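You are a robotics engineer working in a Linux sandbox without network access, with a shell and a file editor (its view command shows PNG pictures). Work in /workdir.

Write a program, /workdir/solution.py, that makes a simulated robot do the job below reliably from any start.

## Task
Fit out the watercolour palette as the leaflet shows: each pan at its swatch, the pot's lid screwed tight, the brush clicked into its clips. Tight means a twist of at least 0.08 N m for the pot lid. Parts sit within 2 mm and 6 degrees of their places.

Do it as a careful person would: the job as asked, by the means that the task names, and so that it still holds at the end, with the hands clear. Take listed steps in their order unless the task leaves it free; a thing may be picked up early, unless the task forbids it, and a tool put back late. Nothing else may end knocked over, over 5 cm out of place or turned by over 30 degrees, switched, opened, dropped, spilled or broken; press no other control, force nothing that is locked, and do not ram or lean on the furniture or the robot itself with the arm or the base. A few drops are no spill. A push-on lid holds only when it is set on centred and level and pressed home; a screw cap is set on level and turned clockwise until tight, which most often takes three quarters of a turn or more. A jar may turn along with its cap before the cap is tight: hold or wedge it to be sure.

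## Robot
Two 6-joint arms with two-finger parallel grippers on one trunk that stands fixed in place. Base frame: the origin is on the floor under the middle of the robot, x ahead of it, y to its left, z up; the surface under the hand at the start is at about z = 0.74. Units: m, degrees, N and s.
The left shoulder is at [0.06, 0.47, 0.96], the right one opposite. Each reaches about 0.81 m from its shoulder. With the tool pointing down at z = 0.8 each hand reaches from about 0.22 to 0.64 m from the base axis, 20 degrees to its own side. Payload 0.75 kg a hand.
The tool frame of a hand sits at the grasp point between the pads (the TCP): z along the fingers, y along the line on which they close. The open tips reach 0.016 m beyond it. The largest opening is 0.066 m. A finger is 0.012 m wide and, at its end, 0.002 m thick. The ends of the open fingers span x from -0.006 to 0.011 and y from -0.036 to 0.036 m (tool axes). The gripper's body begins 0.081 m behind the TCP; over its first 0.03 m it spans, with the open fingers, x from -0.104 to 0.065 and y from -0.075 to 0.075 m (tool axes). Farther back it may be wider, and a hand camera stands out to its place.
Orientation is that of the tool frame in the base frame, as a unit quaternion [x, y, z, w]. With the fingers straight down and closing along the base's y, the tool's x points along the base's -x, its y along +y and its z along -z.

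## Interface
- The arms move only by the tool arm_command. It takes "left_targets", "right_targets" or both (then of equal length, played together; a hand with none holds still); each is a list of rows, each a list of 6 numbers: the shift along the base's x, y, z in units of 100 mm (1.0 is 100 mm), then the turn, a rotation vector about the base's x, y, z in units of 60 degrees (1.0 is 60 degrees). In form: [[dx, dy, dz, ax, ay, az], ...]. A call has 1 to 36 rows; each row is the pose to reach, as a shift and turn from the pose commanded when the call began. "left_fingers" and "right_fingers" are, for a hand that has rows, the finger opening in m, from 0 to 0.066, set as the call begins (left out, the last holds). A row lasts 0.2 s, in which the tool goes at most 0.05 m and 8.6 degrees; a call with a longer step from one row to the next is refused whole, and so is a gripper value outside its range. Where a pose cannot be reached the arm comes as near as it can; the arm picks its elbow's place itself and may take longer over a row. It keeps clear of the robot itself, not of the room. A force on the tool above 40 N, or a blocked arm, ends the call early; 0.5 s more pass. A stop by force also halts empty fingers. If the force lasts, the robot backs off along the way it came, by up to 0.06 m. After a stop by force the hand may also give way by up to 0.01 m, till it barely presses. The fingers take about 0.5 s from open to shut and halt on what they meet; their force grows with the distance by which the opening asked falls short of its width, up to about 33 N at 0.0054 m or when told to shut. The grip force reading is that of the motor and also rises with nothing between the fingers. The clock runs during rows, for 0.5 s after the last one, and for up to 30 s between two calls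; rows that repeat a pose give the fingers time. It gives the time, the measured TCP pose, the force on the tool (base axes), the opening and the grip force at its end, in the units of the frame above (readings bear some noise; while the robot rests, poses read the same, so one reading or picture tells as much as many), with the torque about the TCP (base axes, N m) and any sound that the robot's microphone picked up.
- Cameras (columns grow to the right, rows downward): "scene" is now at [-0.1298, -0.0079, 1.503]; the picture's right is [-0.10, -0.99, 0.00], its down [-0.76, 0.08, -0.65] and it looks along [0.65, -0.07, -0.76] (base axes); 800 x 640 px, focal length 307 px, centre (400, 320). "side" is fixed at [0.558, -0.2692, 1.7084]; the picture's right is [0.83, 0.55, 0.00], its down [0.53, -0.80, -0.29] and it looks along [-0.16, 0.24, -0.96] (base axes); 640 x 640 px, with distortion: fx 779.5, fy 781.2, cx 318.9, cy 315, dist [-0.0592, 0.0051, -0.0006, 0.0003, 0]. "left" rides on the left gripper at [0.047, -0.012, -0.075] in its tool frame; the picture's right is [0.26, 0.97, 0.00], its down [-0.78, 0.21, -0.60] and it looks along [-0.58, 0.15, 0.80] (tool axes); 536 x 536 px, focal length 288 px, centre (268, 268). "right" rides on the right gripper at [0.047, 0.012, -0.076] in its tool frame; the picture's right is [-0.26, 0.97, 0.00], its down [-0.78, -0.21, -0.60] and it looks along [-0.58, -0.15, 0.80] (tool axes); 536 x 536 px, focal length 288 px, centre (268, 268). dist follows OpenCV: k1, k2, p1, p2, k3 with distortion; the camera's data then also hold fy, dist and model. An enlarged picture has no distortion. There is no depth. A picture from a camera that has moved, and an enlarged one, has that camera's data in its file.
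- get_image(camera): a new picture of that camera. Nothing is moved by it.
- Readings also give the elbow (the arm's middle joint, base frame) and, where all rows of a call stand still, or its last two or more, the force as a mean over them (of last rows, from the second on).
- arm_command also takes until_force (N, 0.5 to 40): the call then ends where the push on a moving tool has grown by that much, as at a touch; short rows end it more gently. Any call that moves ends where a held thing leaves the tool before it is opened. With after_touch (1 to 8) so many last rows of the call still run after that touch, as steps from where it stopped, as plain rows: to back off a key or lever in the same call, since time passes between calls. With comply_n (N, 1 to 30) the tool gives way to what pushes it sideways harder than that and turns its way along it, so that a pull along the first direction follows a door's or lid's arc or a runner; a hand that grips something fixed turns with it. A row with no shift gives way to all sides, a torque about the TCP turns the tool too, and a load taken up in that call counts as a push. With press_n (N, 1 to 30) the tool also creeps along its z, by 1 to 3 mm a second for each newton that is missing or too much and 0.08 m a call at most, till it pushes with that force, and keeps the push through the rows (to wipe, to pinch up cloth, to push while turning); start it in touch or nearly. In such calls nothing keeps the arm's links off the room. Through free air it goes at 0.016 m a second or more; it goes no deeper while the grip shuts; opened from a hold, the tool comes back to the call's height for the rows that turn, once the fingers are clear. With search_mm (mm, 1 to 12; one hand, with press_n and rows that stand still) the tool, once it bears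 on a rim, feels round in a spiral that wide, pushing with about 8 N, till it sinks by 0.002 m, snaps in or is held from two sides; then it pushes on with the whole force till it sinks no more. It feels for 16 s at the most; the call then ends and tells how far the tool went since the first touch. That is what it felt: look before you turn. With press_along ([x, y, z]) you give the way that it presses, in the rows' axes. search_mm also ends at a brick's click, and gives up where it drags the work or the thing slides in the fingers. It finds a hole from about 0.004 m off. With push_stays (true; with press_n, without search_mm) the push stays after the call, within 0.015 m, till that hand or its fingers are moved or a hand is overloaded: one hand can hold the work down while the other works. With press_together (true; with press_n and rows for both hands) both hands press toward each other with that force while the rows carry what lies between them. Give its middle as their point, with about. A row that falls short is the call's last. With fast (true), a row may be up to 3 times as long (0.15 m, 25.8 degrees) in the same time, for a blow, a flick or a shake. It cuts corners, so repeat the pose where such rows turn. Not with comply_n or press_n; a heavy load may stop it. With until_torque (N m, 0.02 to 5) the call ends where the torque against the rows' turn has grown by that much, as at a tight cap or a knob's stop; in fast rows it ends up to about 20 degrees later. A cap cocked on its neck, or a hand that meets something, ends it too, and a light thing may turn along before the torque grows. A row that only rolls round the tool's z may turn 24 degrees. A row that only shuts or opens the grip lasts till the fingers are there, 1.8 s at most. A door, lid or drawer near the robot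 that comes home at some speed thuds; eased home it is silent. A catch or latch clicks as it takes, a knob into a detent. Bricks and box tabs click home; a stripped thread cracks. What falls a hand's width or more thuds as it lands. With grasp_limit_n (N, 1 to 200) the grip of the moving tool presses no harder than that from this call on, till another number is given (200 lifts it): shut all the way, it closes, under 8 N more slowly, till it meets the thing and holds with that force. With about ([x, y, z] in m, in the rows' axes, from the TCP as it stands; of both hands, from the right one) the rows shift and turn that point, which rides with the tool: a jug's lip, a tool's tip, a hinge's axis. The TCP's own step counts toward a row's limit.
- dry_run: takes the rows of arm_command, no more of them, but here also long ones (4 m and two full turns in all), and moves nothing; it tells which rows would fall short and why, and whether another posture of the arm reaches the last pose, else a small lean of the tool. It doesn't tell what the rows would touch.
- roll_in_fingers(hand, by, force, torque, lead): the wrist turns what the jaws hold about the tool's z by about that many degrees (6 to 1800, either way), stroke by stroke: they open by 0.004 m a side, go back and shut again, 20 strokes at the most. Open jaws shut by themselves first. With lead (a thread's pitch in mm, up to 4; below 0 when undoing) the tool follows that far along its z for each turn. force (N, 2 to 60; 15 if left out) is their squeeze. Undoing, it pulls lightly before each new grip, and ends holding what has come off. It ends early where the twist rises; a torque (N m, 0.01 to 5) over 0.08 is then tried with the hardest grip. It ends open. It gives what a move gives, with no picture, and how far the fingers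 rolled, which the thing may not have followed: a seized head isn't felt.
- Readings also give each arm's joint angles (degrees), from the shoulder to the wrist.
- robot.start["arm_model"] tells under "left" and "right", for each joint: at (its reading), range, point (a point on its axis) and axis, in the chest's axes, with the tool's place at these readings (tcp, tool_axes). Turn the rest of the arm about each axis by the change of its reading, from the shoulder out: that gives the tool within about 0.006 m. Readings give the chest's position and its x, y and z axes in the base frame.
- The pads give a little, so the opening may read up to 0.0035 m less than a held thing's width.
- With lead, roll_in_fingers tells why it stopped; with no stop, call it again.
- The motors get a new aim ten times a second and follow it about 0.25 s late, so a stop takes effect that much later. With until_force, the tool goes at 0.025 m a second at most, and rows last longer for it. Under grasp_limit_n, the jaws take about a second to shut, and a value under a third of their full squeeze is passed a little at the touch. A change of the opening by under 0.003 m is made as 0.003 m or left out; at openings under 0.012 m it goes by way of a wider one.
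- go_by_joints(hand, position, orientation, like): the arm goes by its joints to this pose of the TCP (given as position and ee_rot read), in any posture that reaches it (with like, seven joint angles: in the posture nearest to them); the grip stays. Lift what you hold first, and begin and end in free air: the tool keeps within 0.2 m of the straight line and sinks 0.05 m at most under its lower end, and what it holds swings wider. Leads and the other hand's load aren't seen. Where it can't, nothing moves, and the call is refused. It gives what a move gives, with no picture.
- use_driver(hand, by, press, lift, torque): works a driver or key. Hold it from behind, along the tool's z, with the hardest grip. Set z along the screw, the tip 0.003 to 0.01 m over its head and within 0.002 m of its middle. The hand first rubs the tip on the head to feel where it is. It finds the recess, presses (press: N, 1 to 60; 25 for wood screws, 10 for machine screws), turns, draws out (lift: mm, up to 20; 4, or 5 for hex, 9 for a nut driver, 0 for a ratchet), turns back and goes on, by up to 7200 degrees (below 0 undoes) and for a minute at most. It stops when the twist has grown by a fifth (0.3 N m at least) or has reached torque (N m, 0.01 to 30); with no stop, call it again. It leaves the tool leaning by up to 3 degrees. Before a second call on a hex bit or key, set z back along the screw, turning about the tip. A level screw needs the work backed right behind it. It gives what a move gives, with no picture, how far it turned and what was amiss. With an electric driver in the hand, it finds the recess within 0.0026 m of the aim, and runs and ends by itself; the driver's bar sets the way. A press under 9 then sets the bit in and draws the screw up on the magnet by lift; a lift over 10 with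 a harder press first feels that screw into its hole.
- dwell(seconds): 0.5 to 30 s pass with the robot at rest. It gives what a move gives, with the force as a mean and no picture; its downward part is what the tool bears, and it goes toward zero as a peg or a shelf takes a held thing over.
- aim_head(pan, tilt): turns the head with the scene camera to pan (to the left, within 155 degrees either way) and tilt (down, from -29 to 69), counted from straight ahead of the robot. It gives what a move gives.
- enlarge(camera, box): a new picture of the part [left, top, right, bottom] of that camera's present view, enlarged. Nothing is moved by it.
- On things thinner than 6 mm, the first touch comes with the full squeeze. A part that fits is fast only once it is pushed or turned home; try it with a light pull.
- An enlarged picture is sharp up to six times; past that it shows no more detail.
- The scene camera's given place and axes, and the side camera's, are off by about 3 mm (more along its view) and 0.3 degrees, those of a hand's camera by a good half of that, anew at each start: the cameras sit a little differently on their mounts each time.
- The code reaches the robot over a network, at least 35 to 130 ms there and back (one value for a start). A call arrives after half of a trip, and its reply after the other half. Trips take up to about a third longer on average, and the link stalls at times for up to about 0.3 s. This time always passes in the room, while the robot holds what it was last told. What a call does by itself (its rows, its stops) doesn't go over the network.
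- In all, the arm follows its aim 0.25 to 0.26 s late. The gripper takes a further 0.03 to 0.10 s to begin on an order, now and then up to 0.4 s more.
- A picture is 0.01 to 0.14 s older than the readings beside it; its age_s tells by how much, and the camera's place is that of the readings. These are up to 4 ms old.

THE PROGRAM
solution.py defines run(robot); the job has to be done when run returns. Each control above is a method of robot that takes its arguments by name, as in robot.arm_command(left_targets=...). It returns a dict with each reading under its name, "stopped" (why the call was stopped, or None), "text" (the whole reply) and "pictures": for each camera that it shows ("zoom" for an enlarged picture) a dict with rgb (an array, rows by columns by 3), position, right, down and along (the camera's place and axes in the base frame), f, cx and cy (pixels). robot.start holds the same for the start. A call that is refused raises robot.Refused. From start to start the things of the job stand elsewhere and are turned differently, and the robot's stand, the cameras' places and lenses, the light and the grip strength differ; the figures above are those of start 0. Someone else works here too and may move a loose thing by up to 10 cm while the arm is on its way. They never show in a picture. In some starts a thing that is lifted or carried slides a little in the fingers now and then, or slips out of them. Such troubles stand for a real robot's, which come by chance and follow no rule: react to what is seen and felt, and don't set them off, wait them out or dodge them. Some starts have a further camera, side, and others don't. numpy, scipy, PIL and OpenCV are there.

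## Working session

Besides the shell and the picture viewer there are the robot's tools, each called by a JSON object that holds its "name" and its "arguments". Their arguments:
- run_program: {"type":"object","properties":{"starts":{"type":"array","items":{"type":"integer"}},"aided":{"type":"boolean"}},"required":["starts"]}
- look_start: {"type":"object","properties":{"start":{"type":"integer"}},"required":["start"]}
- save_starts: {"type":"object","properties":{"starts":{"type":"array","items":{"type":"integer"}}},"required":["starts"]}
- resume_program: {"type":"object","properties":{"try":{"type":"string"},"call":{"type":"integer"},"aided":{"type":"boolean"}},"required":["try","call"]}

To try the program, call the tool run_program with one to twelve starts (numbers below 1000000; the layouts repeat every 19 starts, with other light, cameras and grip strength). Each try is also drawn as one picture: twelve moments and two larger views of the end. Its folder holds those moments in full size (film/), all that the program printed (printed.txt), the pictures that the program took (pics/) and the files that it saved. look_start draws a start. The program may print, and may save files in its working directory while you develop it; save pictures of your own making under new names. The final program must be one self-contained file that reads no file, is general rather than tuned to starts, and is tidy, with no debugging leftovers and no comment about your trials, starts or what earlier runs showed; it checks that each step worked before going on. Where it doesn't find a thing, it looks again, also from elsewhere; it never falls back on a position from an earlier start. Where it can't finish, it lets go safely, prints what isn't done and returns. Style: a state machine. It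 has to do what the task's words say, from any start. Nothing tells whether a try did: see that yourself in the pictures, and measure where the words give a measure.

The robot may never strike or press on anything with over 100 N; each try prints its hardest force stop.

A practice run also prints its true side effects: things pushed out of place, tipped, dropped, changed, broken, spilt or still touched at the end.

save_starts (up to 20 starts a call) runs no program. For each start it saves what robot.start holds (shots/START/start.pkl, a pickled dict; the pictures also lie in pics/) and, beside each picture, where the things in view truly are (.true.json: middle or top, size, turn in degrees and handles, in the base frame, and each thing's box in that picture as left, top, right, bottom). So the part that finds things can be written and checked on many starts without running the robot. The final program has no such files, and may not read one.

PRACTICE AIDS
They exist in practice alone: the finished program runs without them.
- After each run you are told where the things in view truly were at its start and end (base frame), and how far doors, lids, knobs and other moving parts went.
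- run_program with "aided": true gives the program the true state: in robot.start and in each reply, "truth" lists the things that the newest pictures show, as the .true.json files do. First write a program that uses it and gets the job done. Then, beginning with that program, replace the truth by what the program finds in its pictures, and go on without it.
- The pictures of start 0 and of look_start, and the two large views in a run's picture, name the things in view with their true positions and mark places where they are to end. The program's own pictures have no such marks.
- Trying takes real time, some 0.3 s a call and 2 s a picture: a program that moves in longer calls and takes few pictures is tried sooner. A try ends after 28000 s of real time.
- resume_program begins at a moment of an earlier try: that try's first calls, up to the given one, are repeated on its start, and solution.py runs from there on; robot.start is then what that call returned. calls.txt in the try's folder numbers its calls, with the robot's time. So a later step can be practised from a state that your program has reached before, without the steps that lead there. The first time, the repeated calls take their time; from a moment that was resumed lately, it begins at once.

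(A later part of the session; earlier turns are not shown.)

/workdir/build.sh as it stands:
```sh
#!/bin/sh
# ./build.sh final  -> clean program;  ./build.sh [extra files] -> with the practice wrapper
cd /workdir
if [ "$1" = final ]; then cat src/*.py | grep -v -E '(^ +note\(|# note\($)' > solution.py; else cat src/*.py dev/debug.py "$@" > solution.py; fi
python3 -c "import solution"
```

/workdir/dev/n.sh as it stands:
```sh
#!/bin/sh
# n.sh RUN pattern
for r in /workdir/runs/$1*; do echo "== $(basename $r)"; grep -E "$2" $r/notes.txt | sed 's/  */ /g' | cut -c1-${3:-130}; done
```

{"name": "run_program", "arguments": {"starts": [20,3,4,7], "aided": true}}

```text
start 20: the program ran to its end; ended at 80 s after 52 calls; force stops 0; side effects: none; picture: runs/028_start20/film.png
truly, at the start (base frame, m): watercolour palette middle [0.433, -0.043, 0.748], turned -95.0 degrees; paint pan middle [0.412, 0.193, 0.747], turned -73.0 degrees; paint pan middle [0.218, 0.003, 0.747], turned -108.0 degrees; paint pan middle [0.563, 0.162, 0.747], turned -163.0 degrees; paint pan middle [0.32, 0.21, 0.747], turned -88.0 degrees; paint pan middle [0.484, 0.201, 0.747], turned -176.0 degrees; paint pan middle [0.502, 0.138, 0.747], turned 81.0 degrees; paint pan middle [0.222, 0.286, 0.747], turned -81.0 degrees; paint pan middle [0.414, 0.126, 0.747], turned 151.0 degrees; mixing dish middle [0.521, -0.304, 0.748], turned 51.0 degrees; water pot middle [0.375, -0.219, 0.759], turned -59.0 degrees; pot lid middle [0.405, -0.308, 0.746], turned 126.0 degrees; travel brush middle [0.299, -0.293, 0.752], turned -80.0 degrees; brush rest middle [0.298, -0.289, 0.746], turned -80.0 degrees; mould rib middle [0.282, 0.355, 0.747], turned -90.0 degrees;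 mould rib middle [0.282, 0.4, 0.747], turned -90.0 degrees
truly, at the end (base frame, m): watercolour palette middle [0.433, -0.043, 0.748], turned -95.0 degrees; paint pan middle [0.412, 0.193, 0.747], turned -73.0 degrees; paint pan middle [0.218, 0.003, 0.747], turned -108.0 degrees; paint pan middle [0.563, 0.162, 0.747], turned -163.0 degrees; paint pan middle [0.32, 0.21, 0.747], turned -88.0 degrees; paint pan middle [0.484, 0.201, 0.747], turned -176.0 degrees; paint pan middle [0.502, 0.138, 0.747], turned 81.0 degrees; paint pan middle [0.222, 0.286, 0.747], turned -81.0 degrees; paint pan middle [0.414, 0.126, 0.747], turned 151.0 degrees; mixing dish middle [0.521, -0.304, 0.748], turned 51.0 degrees; water pot middle [0.375, -0.219, 0.759], turned -59.0 degrees; pot lid middle [0.405, -0.308, 0.746], turned 126.0 degrees; travel brush middle [0.337, -0.038, 0.757], turned -95.0 degrees; mould rib middle [0.282, 0.4, 0.747], turned -90.0 degrees; mould rib middle [0.282, 0.445, 0.747], turned -90.0 degrees; mould rib middle [0.282, 0.355, 0.747], turned -90.0 degrees
[52] Not done: pan 1, pan 2, pan 3, pan 4, pan 5, pan 6, pan 7, pan 8, mixing dish, pot, lid

start 3: the program ran to its end; ended at 66 s after 36 calls; force stops 0; side effects: none; picture: runs/028_start3/film.png
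truly, at the start (base frame, m): watercolour palette middle [0.447, -0.09, 0.748], turned -90.0 degrees; paint pan middle [0.456, 0.126, 0.747], turned 3.0 degrees; paint pan middle [0.384, 0.109, 0.747], turned 33.0 degrees; paint pan middle [0.539, 0.137, 0.747], turned -89.0 degrees; paint pan middle [0.259, 0.038, 0.747], turned 96.0 degrees; paint pan middle [0.301, 0.199, 0.747], turned 98.0 degrees; paint pan middle [0.531, 0.063, 0.747], turned 93.0 degrees; paint pan middle [0.233, 0.148, 0.747], turned -156.0 degrees; paint pan middle [0.469, 0.069, 0.747], turned -13.0 degrees; mixing dish middle [0.51, -0.376, 0.748], turned -36.0 degrees; water pot middle [0.413, -0.305, 0.759], turned -158.0 degrees; pot lid middle [0.331, -0.279, 0.746], turned -45.0 degrees; travel brush middle [0.244, -0.284, 0.752], turned -92.0 degrees; brush rest middle [0.245, -0.28, 0.746], turned -92.0 degrees; mould rib middle [0.282, 0.305, 0.747], turned -90.0 degrees; mould rib middle [0.282, 0.35, 0.747], turned -90.0 degrees
truly, at the end (base frame, m): watercolour palette middle [0.447, -0.09, 0.748], turned -90.0 degrees; paint pan middle [0.456, 0.126, 0.747], turned 3.0 degrees; paint pan middle [0.384, 0.109, 0.747], turned 33.0 degrees; paint pan middle [0.539, 0.137, 0.747], turned -89.0 degrees; paint pan middle [0.259, 0.038, 0.747], turned 96.0 degrees; paint pan middle [0.301, 0.199, 0.747], turned 98.0 degrees; paint pan middle [0.531, 0.063, 0.747], turned 93.0 degrees; paint pan middle [0.233, 0.148, 0.747], turned -156.0 degrees; paint pan middle [0.469, 0.069, 0.747], turned -13.0 degrees; mixing dish middle [0.51, -0.376, 0.748], turned -36.0 degrees; water pot middle [0.413, -0.305, 0.759], turned -158.0 degrees; pot lid middle [0.331, -0.279, 0.746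], turned -45.0 degrees; travel brush middle [0.351, -0.095, 0.757], turned -90.0 degrees; mould rib middle [0.282, 0.44, 0.747], turned -90.0 degrees; mould rib middle [0.282, 0.395, 0.747], turned -90.0 degrees; mould rib middle [0.282, 0.35, 0.747], turned -90.0 degrees
[36] Not done: pan 1, pan 2, pan 3, pan 4, pan 5, pan 6, pan 7, pan 8, mixing dish, pot, lid

start 4: the program ran to its end; ended at 68 s after 38 calls; force stops 0; side effects: none; picture: runs/028_start4/film.png
truly, at the start (base frame, m): watercolour palette middle [0.477, -0.146, 0.748], turned -86.0 degrees; paint pan middle [0.433, 0.087, 0.747], turned -175.0 degrees; paint pan middle [0.347, 0.056, 0.747], turned -45.0 degrees; paint pan middle [0.493, 0.089, 0.747], turned 85.0 degrees; paint pan middle [0.282, -0.027, 0.747], turned -176.0 degrees; paint pan middle [0.306, 0.129, 0.747], turned 126.0 degrees; paint pan middle [0.561, 0.037, 0.747], turned 25.0 degrees; paint pan middle [0.224, 0.128, 0.747], turned -3.0 degrees; paint pan middle [0.418, 0.016, 0.747], turned -85.0 degrees; mixing dish middle [0.486, -0.342, 0.748], turned -134.0 degrees; water pot middle [0.357, -0.329, 0.759], turned -43.0 degrees; pot lid middle [0.285, -0.304, 0.746], turned 100.0 degrees; travel brush middle [0.223, -0.364, 0.752], turned -101.0 degrees; brush rest middle [0.224, -0.36, 0.746], turned -101.0 degrees; mould rib middle [0.282, 0.255, 0.747], turned -90.0 degrees; mould rib middle [0.282, 0.3, 0.747], turned -90.0 degrees
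truly, at the end (base frame, m): watercolour palette middle [0.477, -0.146, 0.748], turned -86.0 degrees; paint pan middle [0.433, 0.087, 0.747], turned -175.0 degrees; paint pan middle [0.347, 0.056, 0.747], turned -45.0 degrees; paint pan middle [0.493, 0.089, 0.747], turned 85.0 degrees; paint pan middle [0.282, -0.027, 0.747], turned -176.0 degrees; paint pan middle [0.306, 0.129, 0.747], turned 126.0 degrees; paint pan middle [0.561, 0.037, 0.747], turned 25.0 degrees; paint pan middle [0.224, 0.128, 0.747], turned -3.0 degrees; paint pan middle [0.418, 0.016, 0.747], turned -85.0 degrees; mixing dish middle [0.486, -0.342, 0.748], turned -134.0 degrees; water pot middle [0.357, -0.329, 0.759], turned -43.0 degrees; pot lid middle [0.285, -0.304, 0.746], turned 100.0 degrees; travel brush middle [0.381, -0.157, 0.757], turned -86.0 degrees; mould rib middle [0.282, 0.39, 0.747], turned -90.0 degrees; mould rib middle [0.282, 0.345, 0.747], turned -90.0 degrees; brush rest middle [0.224, -0.36, 0.746], turned -100.0 degrees
[38] Not done: pan 1, pan 2, pan 3, pan 4, pan 5, pan 6, pan 7, pan 8, mixing dish, pot, lid

start 7: the program ran to its end; ended at 76 s after 46 calls; force stops 0; side effects: none; picture: runs/028_start7/film.png
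truly, at the start (base frame, m): watercolour palette middle [0.44, -0.011, 0.748], turned -95.0 degrees; paint pan middle [0.473, 0.226, 0.747], turned -168.0 degrees; paint pan middle [0.282, 0.162, 0.747], turned -78.0 degrees; paint pan middle [0.403, 0.319, 0.747], turned 100.0 degrees; paint pan middle [0.24, 0.001, 0.747], turned 142.0 degrees; paint pan middle [0.348, 0.194, 0.747], turned -114.0 degrees; paint pan middle [0.498, 0.164, 0.747], turned 178.0 degrees; paint pan middle [0.321, 0.282, 0.747], turned -176.0 degrees; paint pan middle [0.417, 0.165, 0.747], turned 63.0 degrees; mixing dish middle [0.515, -0.26, 0.748], turned 42.0 degrees; water pot middle [0.223, -0.101, 0.759], turned 33.0 degrees; pot lid middle [0.388, -0.22, 0.746], turned 150.0 degrees; travel brush middle [0.263, -0.24, 0.752], turned -79.0 degrees; brush rest middle [0.262, -0.236, 0.746], turned -79.0 degrees; mould rib middle [0.282, 0.405, 0.747], turned -90.0 degrees; palette leaflet middle [0.711, 0.049, 0.873], turned -86.0 degrees
truly, at the end (base frame, m): watercolour palette middle [0.44, -0.011, 0.748], turned -95.0 degrees; paint pan middle [0.473, 0.226, 0.747], turned -168.0 degrees; paint pan middle [0.282, 0.162, 0.747], turned -78.0 degrees; paint pan middle [0.403, 0.319, 0.747], turned 100.0 degrees; paint pan middle [0.24, 0.001, 0.747], turned 142.0 degrees; paint pan middle [0.348, 0.194, 0.747], turned -114.0 degrees; paint pan middle [0.498, 0.164, 0.747], turned 178.0 degrees; paint pan middle [0.321, 0.282, 0.747], turned -176.0 degrees; paint pan middle [0.417, 0.165, 0.747], turned 63.0 degrees; mixing dish middle [0.515, -0.26, 0.748], turned 42.0 degrees; water pot middle [0.223, -0.101, 0.759], turned 33.0 degrees; pot lid middle [0.388,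 -0.22, 0.746], turned 150.0 degrees; travel brush middle [0.344, -0.007, 0.757], turned -95.0 degrees; mould rib middle [0.282, 0.405, 0.747], turned -90.0 degrees; mould rib middle [0.282, 0.45, 0.747], turned -90.0 degrees; mould rib middle [0.282, 0.495, 0.747], turned -90.0 degrees
[46] Not done: pan 1, pan 2, pan 3, pan 4, pan 5, pan 6, pan 7, pan 8, mixing dish, pot, lid
```

```bash
cd /workdir && dev/n.sh 028 "touch|press|check|calibrate|plan|:" 120; grep -n "go_by_joints\|use_driver" runs/028*/calls.txt | head -3
```

```text
== 028_start20
[8] calibrate right 0.93 0.79 [ 9.06 2.15 -0.72 -0.2 -0.89 -3. ]
[10] calibrate right 1.00 0.87 [-0.13 0.65 0.32 0.15 -0.12 -0.02]
[10] plan brush right lean 0 x0 cost 0.0 [ 297.36 -287.05 752.48] 
[33] touch [-1.44 0.29 0.46 -0.03 0.29 0.22] 9.7 
[37] check brush 0.94 [-1.37 0.38 0.13] 0.4
[46] press 9 [-0.61 -0.16 -0.83 0.05 -0.13 -0.02] 9.9 
[47] press 12 [-0.72 -0.25 -0.92 0.05 0.03 -0.03] 14.8 
[48] press 15 [-0.84 -0.43 -0.81 -0.19 0.27 -0.03] 19.8 
[49] press 18 [-0.84 -0.43 -0.81 -0.18 0.43 -0.1 ] 21.7 snap
[52] Not done: pan 1, pan 2, pan 3, pan 4, pan 5, pan 6, pan 7, pan 8, mixing dish, pot, lid
== 028_start3
[8] calibrate right 0.94 0.79 [ 9.28 -1.01 -2.23 -1.78 -2.11 2.82]
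[10] calibrate right 1.00 0.88 [ 0.85 1.25 0.08 0.01 -0.43 -0.12]
[10] plan brush right lean 0 x0 cost 0.0 [ 241.96 -278.91 752.26] 
[33] touch [-0.67 0.2 -0.83 0.17 0.26 -0.07] 15.5 snap
[36] Not done: pan 1, pan 2, pan 3, pan 4, pan 5, pan 6, pan 7, pan 8, mixing dish, pot, lid
== 028_start4
[8] calibrate right 0.94 0.77 [-5.75 5.43 0.18 2.08 0.22 0.48]
[10] calibrate right 1.00 0.87 [ 0.62 -0.24 0.37 0.14 -0.04 -0.09]
[10] plan brush right lean 0 x0 cost 0.8 [ 225.92 -361.73 752.59] 
[35] touch [-0.28 0.71 -4.06 0.04 -0.02 -0.03] 12.8 snap
[38] Not done: pan 1, pan 2, pan 3, pan 4, pan 5, pan 6, pan 7, pan 8, mixing dish, pot, lid
== 028_start7
[8] calibrate right 0.93 0.80 [ 8.24 -11.7 -2.27 -4.94 -0.18 -1.13]
[10] calibrate right 1.00 0.87 [-1.09 1.08 1.03 -0.01 -0.08 -0.06]
[10] plan brush right lean 0 x0 cost 0.0 [ 260.11 -240.14 752.94] 
[30] touch [-1.06 0.81 -1.94 0.23 0.31 -0.09] 10.8 
[34] check brush 1.00 [-0.51 0.64 -0.87] 0.9
[40] press 9 [-0.5 0.08 -1.59 0.06 -0.28 0.25] 12.7 
[41] press 12 [-0.54 0.07 -1.63 0.23 -0.14 0.25] 14.5 
[42] press 15 [-0.62 0.18 -1.62 0.56 -0.02 0.24] 15.6 
[43] press 18 [-0.62 0.08 -1.62 0.56 -0.02 0.24] 19.2 snap
[46] Not done: pan 1, pan 2, pan 3, pan 4, pan 5, pan 6, pan 7, pan 8, mixing dish, pot, lid
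```

```bash
cd /workdir && ./build.sh
```

```text
(no output)
```

{"name": "run_program", "arguments": {"starts": [22,23,26,29,31,32,33,34,35,36,37,49], "aided": true}}

```text
start 22: the program ran to its end; ended at 612 s after 397 calls; force stops 0; side effects: none; picture: runs/029_start22/film.png
truly, at the start (base frame, m): watercolour palette middle [0.447, -0.09, 0.748], turned -90.0 degrees; paint pan middle [0.456, 0.126, 0.747], turned 3.0 degrees; paint pan middle [0.384, 0.11, 0.747], turned 33.0 degrees; paint pan middle [0.539, 0.137, 0.747], turned -89.0 degrees; paint pan middle [0.259, 0.038, 0.747], turned 96.0 degrees; paint pan middle [0.301, 0.199, 0.747], turned 98.0 degrees; paint pan middle [0.531, 0.063, 0.747], turned 93.0 degrees; paint pan middle [0.233, 0.148, 0.747], turned -156.0 degrees; paint pan middle [0.469, 0.069, 0.747], turned -13.0 degrees; mixing dish middle [0.51, -0.376, 0.748], turned -36.0 degrees; water pot middle [0.413, -0.305, 0.759], turned -158.0 degrees; pot lid middle [0.331, -0.279, 0.746], turned -45.0 degrees; travel brush middle [0.244, -0.284, 0.752], turned -92.0 degrees; brush rest middle [0.245, -0.28, 0.746], turned -92.0 degrees; mould rib middle [0.282, 0.305, 0.747], turned -90.0 degrees; mould rib middle [0.282, 0.35, 0.747], turned -90.0 degrees
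truly, at the end (base frame, m): watercolour palette middle [0.443, -0.09, 0.748], turned -90.0 degrees; paint pan middle [0.44, 0.008, 0.755], turned -90.0 degrees; paint pan middle [0.441, -0.021, 0.755], turned 90.0 degrees; paint pan middle [0.44, -0.048, 0.755], turned -89.0 degrees; paint pan middle [0.441, -0.076, 0.755], turned 90.0 degrees; paint pan middle [0.44, -0.104, 0.755], turned -90.0 degrees; paint pan middle [0.441, -0.132, 0.755], turned -90.0 degrees; paint pan middle [0.441, -0.16, 0.755], turned -90.0 degrees; paint pan middle [0.441, -0.188, 0.755], turned 90.0 degrees; mixing dish middle [0.388, -0.039, 0.756], turned 90.0 degrees; water pot middle [0.385, -0.164, 0.767], turned 19.0 degrees; pot lid middle [0.385, -0.164, 0.784], turned -110.0 degrees; travel brush middle [0.347, -0.094, 0.757], turned -90.0 degrees; mould rib middle [0.282, 0.44, 0.747], turned -90.0 degrees; mould rib middle [0.282, 0.395, 0.747], turned -90.0 degrees; mould rib middle [0.282, 0.35, 0.747], turned -90.0 degrees
[287] pick: the lid has been moved
[397] The palette is fitted out.

start 23: the program ran to its end; ended at 641 s after 421 calls; force stops 0; side effects: none; picture: runs/029_start23/film.png
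truly, at the start (base frame, m): watercolour palette middle [0.477, -0.146, 0.748], turned -86.0 degrees; paint pan middle [0.433, 0.087, 0.747], turned -175.0 degrees; paint pan middle [0.347, 0.056, 0.747], turned -45.0 degrees; paint pan middle [0.493, 0.089, 0.747], turned 85.0 degrees; paint pan middle [0.282, -0.027, 0.747], turned -176.0 degrees; paint pan middle [0.306, 0.129, 0.747], turned 126.0 degrees; paint pan middle [0.561, 0.037, 0.747], turned 25.0 degrees; paint pan middle [0.224, 0.128, 0.747], turned -3.0 degrees; paint pan middle [0.418, 0.016, 0.747], turned -85.0 degrees; mixing dish middle [0.485, -0.342, 0.748], turned -134.0 degrees; water pot middle [0.357, -0.329, 0.759], turned -43.0 degrees; pot lid middle [0.285, -0.304, 0.746], turned 100.0 degrees; travel brush middle [0.223, -0.364, 0.752], turned -101.0 degrees; brush rest middle [0.224, -0.36, 0.746], turned -101.0 degrees; mould rib middle [0.282, 0.255, 0.747], turned -90.0 degrees; mould rib middle [0.282, 0.3, 0.747], turned -90.0 degrees
truly, at the end (base frame, m): watercolour palette middle [0.472, -0.148, 0.748], turned -86.0 degrees; paint pan middle [0.463, -0.051, 0.755], turned 94.0 degrees; paint pan middle [0.465, -0.078, 0.755], turned -86.0 degrees; paint pan middle [0.467, -0.106, 0.755], turned -86.0 degrees; paint pan middle [0.469, -0.134, 0.755], turned 94.0 degrees; paint pan middle [0.471, -0.162, 0.755], turned 94.0 degrees; paint pan middle [0.473, -0.19, 0.755], turned -86.0 degrees; paint pan middle [0.475, -0.218, 0.755], turned 94.0 degrees; paint pan middle [0.477, -0.245, 0.755], turned -86.0 degrees; mixing dish middle [0.415, -0.101, 0.756], turned 94.0 degrees; water pot middle [0.42, -0.226, 0.767], turned 134.0 degrees; pot lid middle [0.42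, -0.226, 0.784], turned 19.0 degrees; travel brush middle [0.376, -0.159, 0.757], turned -86.0 degrees; mould rib middle [0.282, 0.39, 0.747], turned -90.0 degrees; mould rib middle [0.282, 0.345, 0.747], turned -90.0 degrees; brush rest middle [0.26, -0.313, 0.746], turned -94.0 degrees
[421] The palette is fitted out.

start 26: the program ran to its end; ended at 660 s after 442 calls; force stops 0; side effects: none; picture: runs/029_start26/film.png
truly, at the start (base frame, m): watercolour palette middle [0.44, -0.011, 0.748], turned -95.0 degrees; paint pan middle [0.473, 0.226, 0.747], turned -168.0 degrees; paint pan middle [0.282, 0.162, 0.747], turned -78.0 degrees; paint pan middle [0.403, 0.319, 0.747], turned 100.0 degrees; paint pan middle [0.24, 0.001, 0.747], turned 142.0 degrees; paint pan middle [0.348, 0.194, 0.747], turned -114.0 degrees; paint pan middle [0.498, 0.164, 0.747], turned 178.0 degrees; paint pan middle [0.321, 0.282, 0.747], turned -176.0 degrees; paint pan middle [0.417, 0.165, 0.747], turned 63.0 degrees; mixing dish middle [0.515, -0.26, 0.748], turned 42.0 degrees; water pot middle [0.223, -0.101, 0.759], turned 33.0 degrees; pot lid middle [0.388, -0.22, 0.746], turned 150.0 degrees; travel brush middle [0.263, -0.24, 0.752], turned -79.0 degrees; brush rest middle [0.262, -0.236, 0.746], turned -79.0 degrees; mould rib middle [0.282, 0.405, 0.747], turned -90.0 degrees; mould rib middle [0.282, 0.45, 0.747], turned -90.0 degrees
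truly, at the end (base frame, m): watercolour palette middle [0.247, 0.038, 0.748], turned 84.0 degrees; paint pan middle [0.237, -0.059, 0.755], turned -96.0 degrees; paint pan middle [0.24, -0.032, 0.755], turned 84.0 degrees; paint pan middle [0.244, -0.004, 0.755], turned -96.0 degrees; paint pan middle [0.247, 0.023, 0.755], turned -96.0 degrees; paint pan middle [0.25, 0.051, 0.755], turned 83.0 degrees; paint pan middle [0.253, 0.079, 0.755], turned -96.0 degrees; paint pan middle [0.256, 0.107, 0.755], turned 84.0 degrees; paint pan middle [0.259, 0.135, 0.755], turned 83.0 degrees; mixing dish middle [0.295, -0.018, 0.756], turned -97.0 degrees; water pot middle [0.312, 0.105, 0.767], turned -153.0 degrees; pot lid middle [0.312, 0.105, 0.784], turned -95.0 degrees; travel brush middle [0.343, 0.031, 0.757], turned 84.0 degrees; mould rib middle [0.282, 0.405, 0.747], turned -90.0 degrees; mould rib middle [0.282, 0.45, 0.747], turned -90.0 degrees; mould rib middle [0.282, 0.495, 0.747], turned -90.0 degrees
[136] check: the pan 6 does not sit in its place
[391] clip: the brush does not sit in its place
[398] survey: the palette is not in sight
[402] survey: the palette is not in sight
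[406] survey: the palette is not in sight
[410] survey: the palette is not in sight
[414] survey: the palette is not in sight
[418] survey: the palette is not in sight
[422] survey: the palette is not in sight
[426] survey: the palette is not in sight
[430] survey: the palette is not in sight
[434] survey: the palette is not in sight
[438] survey: the palette is not in sight
[442] survey: the palette is not in sight
[442] Not done: brush

start 29: the program ran to its end; ended at 724 s after 438 calls; force stops 0; side effects: none; picture: runs/029_start29/film.png
truly, at the start (base frame, m): watercolour palette middle [0.451, -0.096, 0.748], turned -81.0 degrees; paint pan middle [0.424, 0.171, 0.747], turned -83.0 degrees; paint pan middle [0.316, 0.084, 0.747], turned -54.0 degrees; paint pan middle [0.512, 0.204, 0.747], turned -160.0 degrees; paint pan middle [0.229, -0.067, 0.747], turned -85.0 degrees; paint pan middle [0.367, 0.182, 0.747], turned 133.0 degrees; paint pan middle [0.512, 0.086, 0.747], turned 44.0 degrees; paint pan middle [0.306, 0.14, 0.747], turned -87.0 degrees; paint pan middle [0.408, 0.111, 0.747], turned 157.0 degrees; mixing dish middle [0.462, -0.356, 0.748], turned -83.0 degrees; water pot middle [0.356, -0.308, 0.759], turned -89.0 degrees; pot lid middle [0.367, -0.376, 0.746], turned 53.0 degrees; travel brush middle [0.279, -0.324, 0.752], turned -103.0 degrees; brush rest middle [0.28, -0.321, 0.746], turned -103.0 degrees; mould rib middle [0.282, 0.305, 0.747], turned -90.0 degrees; mould rib middle [0.282, 0.35, 0.747], turned -90.0 degrees
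truly, at the end (base frame, m): watercolour palette middle [0.447, -0.097, 0.748], turned -81.0 degrees; paint pan middle [0.429, -0.001, 0.755], turned -81.0 degrees; paint pan middle [0.434, -0.028, 0.755], turned 99.0 degrees; paint pan middle [0.438, -0.056, 0.755], turned 99.0 degrees; paint pan middle [0.443, -0.083, 0.755], turned 98.0 degrees; paint pan middle [0.447, -0.111, 0.755], turned 99.0 degrees; paint pan middle [0.452, -0.138, 0.755], turned 99.0 degrees; paint pan middle [0.456, -0.166, 0.755], turned 99.0 degrees; paint pan middle [0.461, -0.194, 0.755], turned -81.0 degrees; mixing dish middle [0.386, -0.055, 0.756], turned 99.0 degrees; water pot middle [0.401, -0.179, 0.767], turned 100.0 degrees; pot lid middle [0.401, -0.179, 0.784], turned -22.0 degrees; travel brush middle [0.353, -0.116, 0.757], turned -81.0 degrees; mould rib middle [0.282, 0.44, 0.747], turned -90.0 degrees; mould rib middle [0.282, 0.395, 0.747], turned -90.0 degrees; mould rib middle [0.282, 0.35, 0.747], turned -90.0 degrees
[207] pick: the pan 7 is not where it was
[312] pick: the pot is not where it was
[438] The palette is fitted out.

start 31: the program ran to its end; ended at 618 s after 388 calls; force stops 0; side effects: none; picture: runs/029_start31/film.png
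truly, at the start (base frame, m): watercolour palette middle [0.379, -0.041, 0.748], turned -91.0 degrees; paint pan middle [0.448, 0.21, 0.747], turned 74.0 degrees; paint pan middle [0.365, 0.152, 0.747], turned -55.0 degrees; paint pan middle [0.56, 0.176, 0.747], turned 130.0 degrees; paint pan middle [0.215, 0.074, 0.747], turned 145.0 degrees; paint pan middle [0.376, 0.213, 0.747], turned 157.0 degrees; paint pan middle [0.568, 0.088, 0.747], turned 122.0 degrees; paint pan middle [0.237, 0.214, 0.747], turned -67.0 degrees; paint pan middle [0.481, 0.149, 0.747], turned -61.0 degrees; mixing dish middle [0.456, -0.215, 0.748], turned 13.0 degrees; water pot middle [0.357, -0.278, 0.759], turned -82.0 degrees; pot lid middle [0.322, -0.347, 0.746], turned -3.0 degrees; travel brush middle [0.231, -0.272, 0.752], turned -90.0 degrees; brush rest middle [0.232, -0.268, 0.746], turned -90.0 degrees; palette leaflet middle [0.747, -0.122, 0.873], turned -93.0 degrees; mould rib middle [0.282, 0.355, 0.747], turned -90.0 degrees
truly, at the end (base frame, m): watercolour palette middle [0.374, -0.039, 0.748], turned -92.0 degrees; paint pan middle [0.375, 0.059, 0.755], turned -92.0 degrees; paint pan middle [0.374, 0.032, 0.755], turned -92.0 degrees; paint pan middle [0.373, 0.003, 0.755], turned 88.0 degrees; paint pan middle [0.372, -0.025, 0.755], turned -91.0 degrees; paint pan middle [0.372, -0.053, 0.755], turned -91.0 degrees; paint pan middle [0.371, -0.081, 0.755], turned 89.0 degrees; paint pan middle [0.37, -0.108, 0.755], turned -92.0 degrees; paint pan middle [0.369, -0.136, 0.755], turned 89.0 degrees; mixing dish middle [0.322, 0.014, 0.756], turned -92.0 degrees; water pot middle [0.313, -0.111, 0.767], turned 90.0 degrees; pot lid middle [0.313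, -0.111, 0.784], turned -66.0 degrees; travel brush middle [0.278, -0.04, 0.757], turned -91.0 degrees; mould rib middle [0.282, 0.445, 0.747], turned -90.0 degrees; mould rib middle [0.282, 0.4, 0.747], turned -90.0 degrees; mould rib middle [0.282, 0.49, 0.747], turned -90.0 degrees
[157] check: the pan 7 does not sit in its place
[324] pick: the right hand was stopped: out of reach
[338] pick: the right hand was stopped: out of reach
[388] The palette is fitted out.

start 32: the program ran to its end; ended at 744 s after 470 calls; force stops 0; side effects: none; picture: runs/029_start32/film.png
truly, at the start (base frame, m): watercolour palette middle [0.473, -0.082, 0.748], turned -87.0 degrees; paint pan middle [0.555, 0.09, 0.747], turned 66.0 degrees; paint pan middle [0.351, 0.151, 0.747], turned -151.0 degrees; paint pan middle [0.559, 0.244, 0.747], turned -96.0 degrees; paint pan middle [0.215, 0.028, 0.747], turned 31.0 degrees; paint pan middle [0.303, 0.277, 0.747], turned -173.0 degrees; paint pan middle [0.467, 0.211, 0.747], turned 24.0 degrees; paint pan middle [0.246, 0.156, 0.747], turned -39.0 degrees; paint pan middle [0.287, 0.087, 0.747], turned -25.0 degrees; mixing dish middle [0.501, -0.324, 0.748], turned -6.0 degrees; water pot middle [0.412, -0.253, 0.759], turned 12.0 degrees; pot lid middle [0.302, -0.327, 0.746], turned 42.0 degrees; travel brush middle [0.26, -0.192, 0.752], turned -55.0 degrees; brush rest middle [0.258, -0.188, 0.746], turned -55.0 degrees; mould rib middle [0.282, 0.355, 0.747], turned -90.0 degrees; mould rib middle [0.282, 0.4, 0.747], turned -90.0 degrees
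truly, at the end (base frame, m): watercolour palette middle [0.469, -0.081, 0.748], turned -86.0 degrees; paint pan middle [0.461, 0.017, 0.755], turned -86.0 degrees; paint pan middle [0.463, -0.011, 0.755], turned -87.0 degrees; paint pan middle [0.465, -0.039, 0.755], turned -86.0 degrees; paint pan middle [0.467, -0.067, 0.755], turned 94.0 degrees; paint pan middle [0.469, -0.094, 0.755], turned 94.0 degrees; paint pan middle [0.471, -0.123, 0.755], turned -86.0 degrees; paint pan middle [0.472, -0.15, 0.755], turned -86.0 degrees; paint pan middle [0.474, -0.178, 0.755], turned 94.0 degrees; mixing dish middle [0.412, -0.034, 0.756], turned -86.0 degrees; water pot middle [0.416, -0.158, 0.767], turned -173.0 degrees; pot lid middle [0.416, -0.158, 0.784], turned -38.0 degrees; travel brush middle [0.26, -0.192, 0.752], turned -55.0 degrees; mould rib middle [0.282, 0.445, 0.747], turned -90.0 degrees; mould rib middle [0.282, 0.4, 0.747], turned -90.0 degrees; mould rib middle [0.282, 0.49, 0.747], turned -90.0 degrees
[373] pick: the brush has been moved
[383] pick: the brush is not where it was
[393] pick: the brush has been moved
[403] pick: the brush is not where it was
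[413] pick: the brush has been moved
[423] pick: the brush is not where it was
[433] pick: the brush has been moved
[443] pick: the brush has been moved
[453] pick: the brush has been moved
[463] pick: the brush has been moved
[470] Not done: brush

start 33: the program ran to its end; ended at 549 s after 389 calls; force stops 0; side effects: none; picture: runs/029_start33/film.png
truly, at the start (base frame, m): watercolour palette middle [0.426, -0.06, 0.748], turned -95.0 degrees; paint pan middle [0.427, 0.185, 0.747], turned 51.0 degrees; paint pan middle [0.265, 0.062, 0.747], turned 63.0 degrees; paint pan middle [0.557, 0.198, 0.747], turned 134.0 degrees; paint pan middle [0.361, 0.134, 0.747], turned -16.0 degrees; paint pan middle [0.28, 0.121, 0.747], turned -167.0 degrees; paint pan middle [0.566, 0.139, 0.747], turned -55.0 degrees; paint pan middle [0.219, 0.171, 0.747], turned -114.0 degrees; paint pan middle [0.484, 0.16, 0.747], turned -98.0 degrees; mixing dish middle [0.521, -0.299, 0.748], turned -55.0 degrees; water pot middle [0.402, -0.252, 0.759], turned -106.0 degrees; pot lid middle [0.332, -0.242, 0.746], turned 103.0 degrees; travel brush middle [0.256, -0.281, 0.752], turned -108.0 degrees; brush rest middle [0.258, -0.277, 0.746], turned -108.0 degrees; palette leaflet middle [0.712, -0.126, 0.873], turned -100.0 degrees; mould rib middle [0.282, 0.355, 0.747], turned -90.0 degrees
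truly, at the end (base frame, m): watercolour palette middle [0.422, -0.054, 0.748], turned -95.0 degrees; paint pan middle [0.428, 0.043, 0.755], turned 85.0 degrees; paint pan middle [0.426, 0.015, 0.755], turned 85.0 degrees; paint pan middle [0.423, -0.013, 0.755], turned 85.0 degrees; paint pan middle [0.421, -0.04, 0.755], turned 86.0 degrees; paint pan middle [0.419, -0.068, 0.755], turned -95.0 degrees; paint pan middle [0.416, -0.096, 0.755], turned -96.0 degrees; paint pan middle [0.414, -0.124, 0.755], turned -95.0 degrees; paint pan middle [0.412, -0.152, 0.755], turned 85.0 degrees; mixing dish middle [0.373, 0.001, 0.756], turned 85.0 degrees; water pot middle [0.358, -0.124, 0.767], turned 60.0 degrees; pot lid middle [0.358, -0.124, 0.784], turned 31.0 degrees; travel brush middle [0.326, -0.051, 0.757], turned -94.0 degrees; mould rib middle [0.282, 0.4, 0.747], turned -90.0 degrees; mould rib middle [0.282, 0.445, 0.747], turned -90.0 degrees; mould rib middle [0.282, 0.355, 0.747], turned -90.0 degrees
[389] The palette is fitted out.

start 34: the program ran to its end; ended at 576 s after 369 calls; force stops 0; side effects: none; picture: runs/029_start34/film.png
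truly, at the start (base frame, m): watercolour palette middle [0.439, -0.094, 0.748], turned -87.0 degrees; paint pan middle [0.412, 0.197, 0.747], turned 138.0 degrees; paint pan middle [0.254, -0.03, 0.747], turned -47.0 degrees; paint pan middle [0.493, 0.192, 0.747], turned -120.0 degrees; paint pan middle [0.41, 0.101, 0.747], turned 101.0 degrees; paint pan middle [0.249, 0.136, 0.747], turned 163.0 degrees; paint pan middle [0.573, 0.137, 0.747], turned 1.0 degrees; paint pan middle [0.318, 0.078, 0.747], turned 21.0 degrees; paint pan middle [0.494, 0.066, 0.747], turned 88.0 degrees; mixing dish middle [0.459, -0.382, 0.748], turned -24.0 degrees; water pot middle [0.387, -0.287, 0.759], turned -91.0 degrees; pot lid middle [0.33, -0.375, 0.746], turned 83.0 degrees; travel brush middle [0.246, -0.269, 0.752], turned -116.0 degrees; brush rest middle [0.249, -0.266, 0.746], turned -116.0 degrees; mould rib middle [0.282, 0.305, 0.747], turned -90.0 degrees; mould rib middle [0.282, 0.35, 0.747], turned -90.0 degrees
truly, at the end (base frame, m): watercolour palette middle [0.433, -0.094, 0.748], turned -87.0 degrees; paint pan middle [0.426, 0.004, 0.755], turned -87.0 degrees; paint pan middle [0.427, -0.024, 0.755], turned -87.0 degrees; paint pan middle [0.429, -0.052, 0.755], turned -87.0 degrees; paint pan middle [0.43, -0.08, 0.755], turned 93.0 degrees; paint pan middle [0.432, -0.108, 0.755], turned 93.0 degrees; paint pan middle [0.433, -0.136, 0.755], turned 93.0 degrees; paint pan middle [0.434, -0.164, 0.755], turned 92.0 degrees; paint pan middle [0.436, -0.191, 0.755], turned -87.0 degrees; mixing dish middle [0.377, -0.045, 0.756], turned 93.0 degrees; water pot middle [0.378, -0.171, 0.767], turned 85.0 degrees; pot lid middle [0.378, -0.171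, 0.784], turned 5.0 degrees; travel brush middle [0.337, -0.102, 0.757], turned -87.0 degrees; mould rib middle [0.282, 0.44, 0.747], turned -90.0 degrees; mould rib middle [0.282, 0.395, 0.747], turned -90.0 degrees; mould rib middle [0.282, 0.35, 0.747], turned -90.0 degrees
[113] check: the pan 5 does not sit in its place
[369] The palette is fitted out.

start 35: the program ran to its end; ended at 1013 s after 662 calls; force stops 4, the hardest at 54 N; side effects: none; picture: runs/029_start35/film.png
truly, at the start (base frame, m): watercolour palette middle [0.46, -0.062, 0.748], turned -179.0 degrees; paint pan middle [0.422, 0.125, 0.747], turned -113.0 degrees; paint pan middle [0.337, 0.122, 0.747], turned -2.0 degrees; paint pan middle [0.592, 0.207, 0.747], turned 65.0 degrees; paint pan middle [0.258, -0.01, 0.747], turned -135.0 degrees; paint pan middle [0.34, 0.229, 0.747], turned -132.0 degrees; paint pan middle [0.579, 0.094, 0.747], turned -55.0 degrees; paint pan middle [0.284, 0.237, 0.747], turned -95.0 degrees; paint pan middle [0.486, 0.111, 0.747], turned 175.0 degrees; mixing dish middle [0.508, -0.3, 0.748], turned 117.0 degrees; water pot middle [0.355, -0.213, 0.759], turned -4.0 degrees; pot lid middle [0.419, -0.273, 0.746], turned -62.0 degrees; travel brush middle [0.236, -0.287, 0.752], turned -112.0 degrees; brush rest middle [0.238, -0.284, 0.746], turned -112.0 degrees; mould rib middle [0.282, 0.355, 0.747], turned -90.0 degrees; mould rib middle [0.282, 0.4, 0.747], turned -90.0 degrees
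truly, at the end (base frame, m): watercolour palette middle [0.452, -0.068, 0.748], turned -179.0 degrees; paint pan middle [0.551, -0.063, 0.755], turned -179.0 degrees; paint pan middle [0.522, -0.064, 0.755], turned -179.0 degrees; paint pan middle [0.494, -0.065, 0.755], turned -179.0 degrees; paint pan middle [0.467, -0.065, 0.755], turned 1.0 degrees; paint pan middle [0.438, -0.066, 0.755], turned 1.0 degrees; paint pan middle [0.41, -0.066, 0.755], turned 1.0 degrees; paint pan middle [0.383, -0.067, 0.755], turned 1.0 degrees; paint pan middle [0.354, -0.067, 0.755], turned -179.0 degrees; mixing dish middle [0.502, -0.012, 0.756], turned -179.0 degrees; water pot middle [0.377, -0.011, 0.767], turned 74.0 degrees; pot lid middle [0.377, -0.011, 0.784], turned -124.0 degrees; travel brush middle [0.441, 0.029, 0.756], turned -179.0 degrees; mould rib middle [0.282, 0.445, 0.747], turned -90.0 degrees; mould rib middle [0.282, 0.4, 0.747], turned -90.0 degrees; mould rib middle [0.282, 0.49, 0.747], turned -90.0 degrees
[47] pick: what was taken for pan 2 is pan 7
[76] pick: what was taken for pan 2 is pan 7
[447] lay: the palette is not where it was
[455] lay: the palette is not where it was
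[491] pick: the left hand was stopped: stopped in row 2 (left hand): the force on the tool passed its limit at 43 N (the readings are from after the stop); the commanded pose is now the measured one
[510] pick: the left hand was stopped: stopped in row 1 (left hand): the force on the tool passed its limit at 45 N (the readings are from after the stop); the commanded pose is now the measured one
[529] pick: the left hand was stopped: stopped in row 1 (left hand): the force on the tool passed its limit at 51 N (the readings are from after the stop); the commanded pose is now the measured one
[548] pick: the left hand was stopped: stopped in row 1 (left hand): the force on the tool passed its limit at 54 N (the readings are from after the stop); the commanded pose is now the measured one
[571] lay: the palette is not where it was
[579] lay: the palette is not where it was
[599] pick: the brush has been moved
[655] clip: the brush does not snap in
[662] Not done: brush

start 36: the program ran to its end; ended at 616 s after 394 calls; force stops 0; side effects: none; picture: runs/029_start36/film.png
truly, at the start (base frame, m): watercolour palette middle [0.419, -0.047, 0.748], turned -91.0 degrees; paint pan middle [0.447, 0.266, 0.747], turned 13.0 degrees; paint pan middle [0.233, 0.019, 0.747], turned 99.0 degrees; paint pan middle [0.556, 0.246, 0.747], turned 138.0 degrees; paint pan middle [0.229, -0.033, 0.747], turned -8.0 degrees; paint pan middle [0.233, 0.139, 0.747], turned -126.0 degrees; paint pan middle [0.492, 0.139, 0.747], turned 46.0 degrees; paint pan middle [0.327, 0.234, 0.747], turned -46.0 degrees; paint pan middle [0.306, 0.128, 0.747], turned 38.0 degrees; mixing dish middle [0.532, -0.313, 0.748], turned -90.0 degrees; water pot middle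 [0.326, -0.251, 0.759], turned 40.0 degrees; pot lid middle [0.408, -0.299, 0.746], turned 14.0 degrees; travel brush middle [0.229, -0.237, 0.752], turned -78.0 degrees; mould rib middle [0.282, 0.355, 0.747], turned -90.0 degrees; brush rest middle [0.228, -0.233, 0.746], turned -78.0 degrees; mould rib middle [0.282, 0.4, 0.747], turned -90.0 degrees
truly, at the end (base frame, m): watercolour palette middle [0.413, -0.047, 0.748], turned -91.0 degrees; paint pan middle [0.413, 0.05, 0.755], turned 89.0 degrees; paint pan middle [0.413, 0.022, 0.755], turned 89.0 degrees; paint pan middle [0.412, -0.005, 0.755], turned 89.0 degrees; paint pan middle [0.412, -0.033, 0.755], turned -91.0 degrees; paint pan middle [0.411, -0.061, 0.755], turned -91.0 degrees; paint pan middle [0.411, -0.089, 0.755], turned -90.0 degrees; paint pan middle [0.411, -0.118, 0.755], turned 89.0 degrees; paint pan middle [0.41, -0.145, 0.755], turned -91.0 degrees; mixing dish middle [0.36, 0.004, 0.756], turned 89.0 degrees; water pot middle [0.355, -0.121, 0.767], turned -148.0 degrees; pot lid middle [0.355, -0.121, 0.784], turned -57.0 degrees; travel brush middle [0.317, -0.05, 0.757], turned -91.0 degrees; mould rib middle [0.282, 0.4, 0.747], turned -90.0 degrees; mould rib middle [0.282, 0.445, 0.747], turned -90.0 degrees; mould rib middle [0.282, 0.355, 0.747], turned -90.0 degrees
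[394] The palette is fitted out.

start 37: the program ran to its end; ended at 610 s after 387 calls; force stops 0; side effects: none; picture: runs/029_start37/film.png
truly, at the start (base frame, m): watercolour palette middle [0.469, -0.124, 0.748], turned -90.0 degrees; paint pan middle [0.452, 0.123, 0.747], turned -92.0 degrees; paint pan middle [0.233, -0.058, 0.747], turned 42.0 degrees; paint pan middle [0.565, 0.137, 0.747], turned 157.0 degrees; paint pan middle [0.324, 0.068, 0.747], turned -2.0 degrees; paint pan middle [0.376, 0.116, 0.747], turned -109.0 degrees; paint pan middle [0.544, 0.033, 0.747], turned 116.0 degrees; paint pan middle [0.297, 0.155, 0.747], turned -126.0 degrees; paint pan middle [0.451, 0.063, 0.747], turned -39.0 degrees; mixing dish middle [0.528, -0.37, 0.748], turned -88.0 degrees; water pot middle [0.457, -0.3, 0.759], turned -81.0 degrees; pot lid middle [0.448, -0.438, 0.746], turned -149.0 degrees; travel brush middle [0.315, -0.353, 0.752], turned -69.0 degrees; brush rest middle [0.314, -0.349, 0.746], turned -69.0 degrees; mould rib middle [0.282, 0.255, 0.747], turned -90.0 degrees; mould rib middle [0.282, 0.3, 0.747], turned -90.0 degrees
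truly, at the end (base frame, m): watercolour palette middle [0.462, -0.13, 0.748], turned -90.0 degrees; paint pan middle [0.46, -0.032, 0.755], turned -90.0 degrees; paint pan middle [0.46, -0.059, 0.755], turned -90.0 degrees; paint pan middle [0.46, -0.087, 0.755], turned -90.0 degrees; paint pan middle [0.46, -0.115, 0.755], turned 90.0 degrees; paint pan middle [0.46, -0.143, 0.755], turned -90.0 degrees; paint pan middle [0.46, -0.171, 0.755], turned -90.0 degrees; paint pan middle [0.46, -0.199, 0.755], turned -90.0 degrees; paint pan middle [0.46, -0.227, 0.755], turned -90.0 degrees; mixing dish middle [0.407, -0.08, 0.756], turned 90.0 degrees; water pot middle [0.404, -0.204, 0.767], turned 102.0 degrees; pot lid middle [0.404, -0.204, 0.784], turned 140.0 degrees; travel brush middle [0.366, -0.134, 0.757], turned -90.0 degrees; mould rib middle [0.282, 0.39, 0.747], turned -90.0 degrees; mould rib middle [0.282, 0.345, 0.747], turned -90.0 degrees; brush rest middle [0.313, -0.35, 0.746], turned -69.0 degrees
[338] pick: the brush has been moved
[387] The palette is fitted out.

start 49: the program ran to its end; ended at 1126 s after 798 calls; force stops 0; side effects: none; picture: runs/029_start49/film.png
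truly, at the start (base frame, m): watercolour palette middle [0.467, -0.179, 0.748], turned 3.0 degrees; paint pan middle [0.384, -0.014, 0.747], turned 17.0 degrees; paint pan middle [0.27, -0.061, 0.747], turned 11.0 degrees; paint pan middle [0.585, 0.089, 0.747], turned -4.0 degrees; paint pan middle [0.268, 0.052, 0.747], turned 89.0 degrees; paint pan middle [0.219, 0.162, 0.747], turned -76.0 degrees; paint pan middle [0.534, -0.004, 0.747], turned -125.0 degrees; paint pan middle [0.414, 0.116, 0.747], turned -24.0 degrees; paint pan middle [0.468, 0.033, 0.747], turned 19.0 degrees; mixing dish middle [0.446, -0.398, 0.748], turned 24.0 degrees; water pot middle [0.283, -0.219, 0.759], turned 173.0 degrees; pot lid middle [0.294, -0.372, 0.746], turned 171.0 degrees; travel brush middle [0.233, -0.328, 0.752], turned -93.0 degrees; brush rest middle [0.234, -0.324, 0.746], turned -93.0 degrees; mould rib middle [0.282, 0.255, 0.747], turned -90.0 degrees; mould rib middle [0.282, 0.3, 0.747], turned -90.0 degrees
truly, at the end (base frame, m): watercolour palette middle [0.46, -0.187, 0.748], turned 3.0 degrees; paint pan middle [0.362, -0.193, 0.755], turned -177.0 degrees; paint pan middle [0.39, -0.192, 0.755], turned 3.0 degrees; paint pan middle [0.418, -0.191, 0.755], turned -177.0 degrees; paint pan middle [0.446, -0.19, 0.755], turned 2.0 degrees; paint pan middle [0.474, -0.188, 0.755], turned -177.0 degrees; paint pan middle [0.502, -0.187, 0.755], turned -177.0 degrees; paint pan middle [0.53, -0.186, 0.755], turned -178.0 degrees; paint pan middle [0.558, -0.185, 0.755], turned 3.0 degrees; mixing dish middle [0.412, -0.244, 0.756], turned 2.0 degrees; water pot middle [0.538, -0.241, 0.767], turned 77.0 degrees; pot lid middle [0.538, -0.241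, 0.784], turned 78.0 degrees; travel brush middle [0.468, -0.283, 0.757], turned 3.0 degrees; mould rib middle [0.282, 0.39, 0.747], turned -90.0 degrees; mould rib middle [0.282, 0.345, 0.747], turned -90.0 degrees; brush rest middle [0.231, -0.324, 0.746], turned -93.0 degrees
[30] check: the pan 1 does not sit in its place
[58] pick: what was taken for pan 2 is pan 7
[69] pick: what was taken for pan 2 is pan 7
[82] pick: what was taken for pan 2 is pan 7
[93] pick: what was taken for pan 2 is pan 7
[185] pick: the pan 5 is not where it was
[442] clip: the brush does not sit in its place
[476] clip: the brush does not sit in its place
[508] clip: the brush does not sit in its place
[558] clip: the brush does not snap in
[591] clip: the brush does not sit in its place
[623] clip: the brush does not sit in its place
[695] clip: the brush does not sit in its place
[728] clip: the brush does not sit in its place
[761] clip: the brush does not sit in its place
[798] The palette is fitted out.
```

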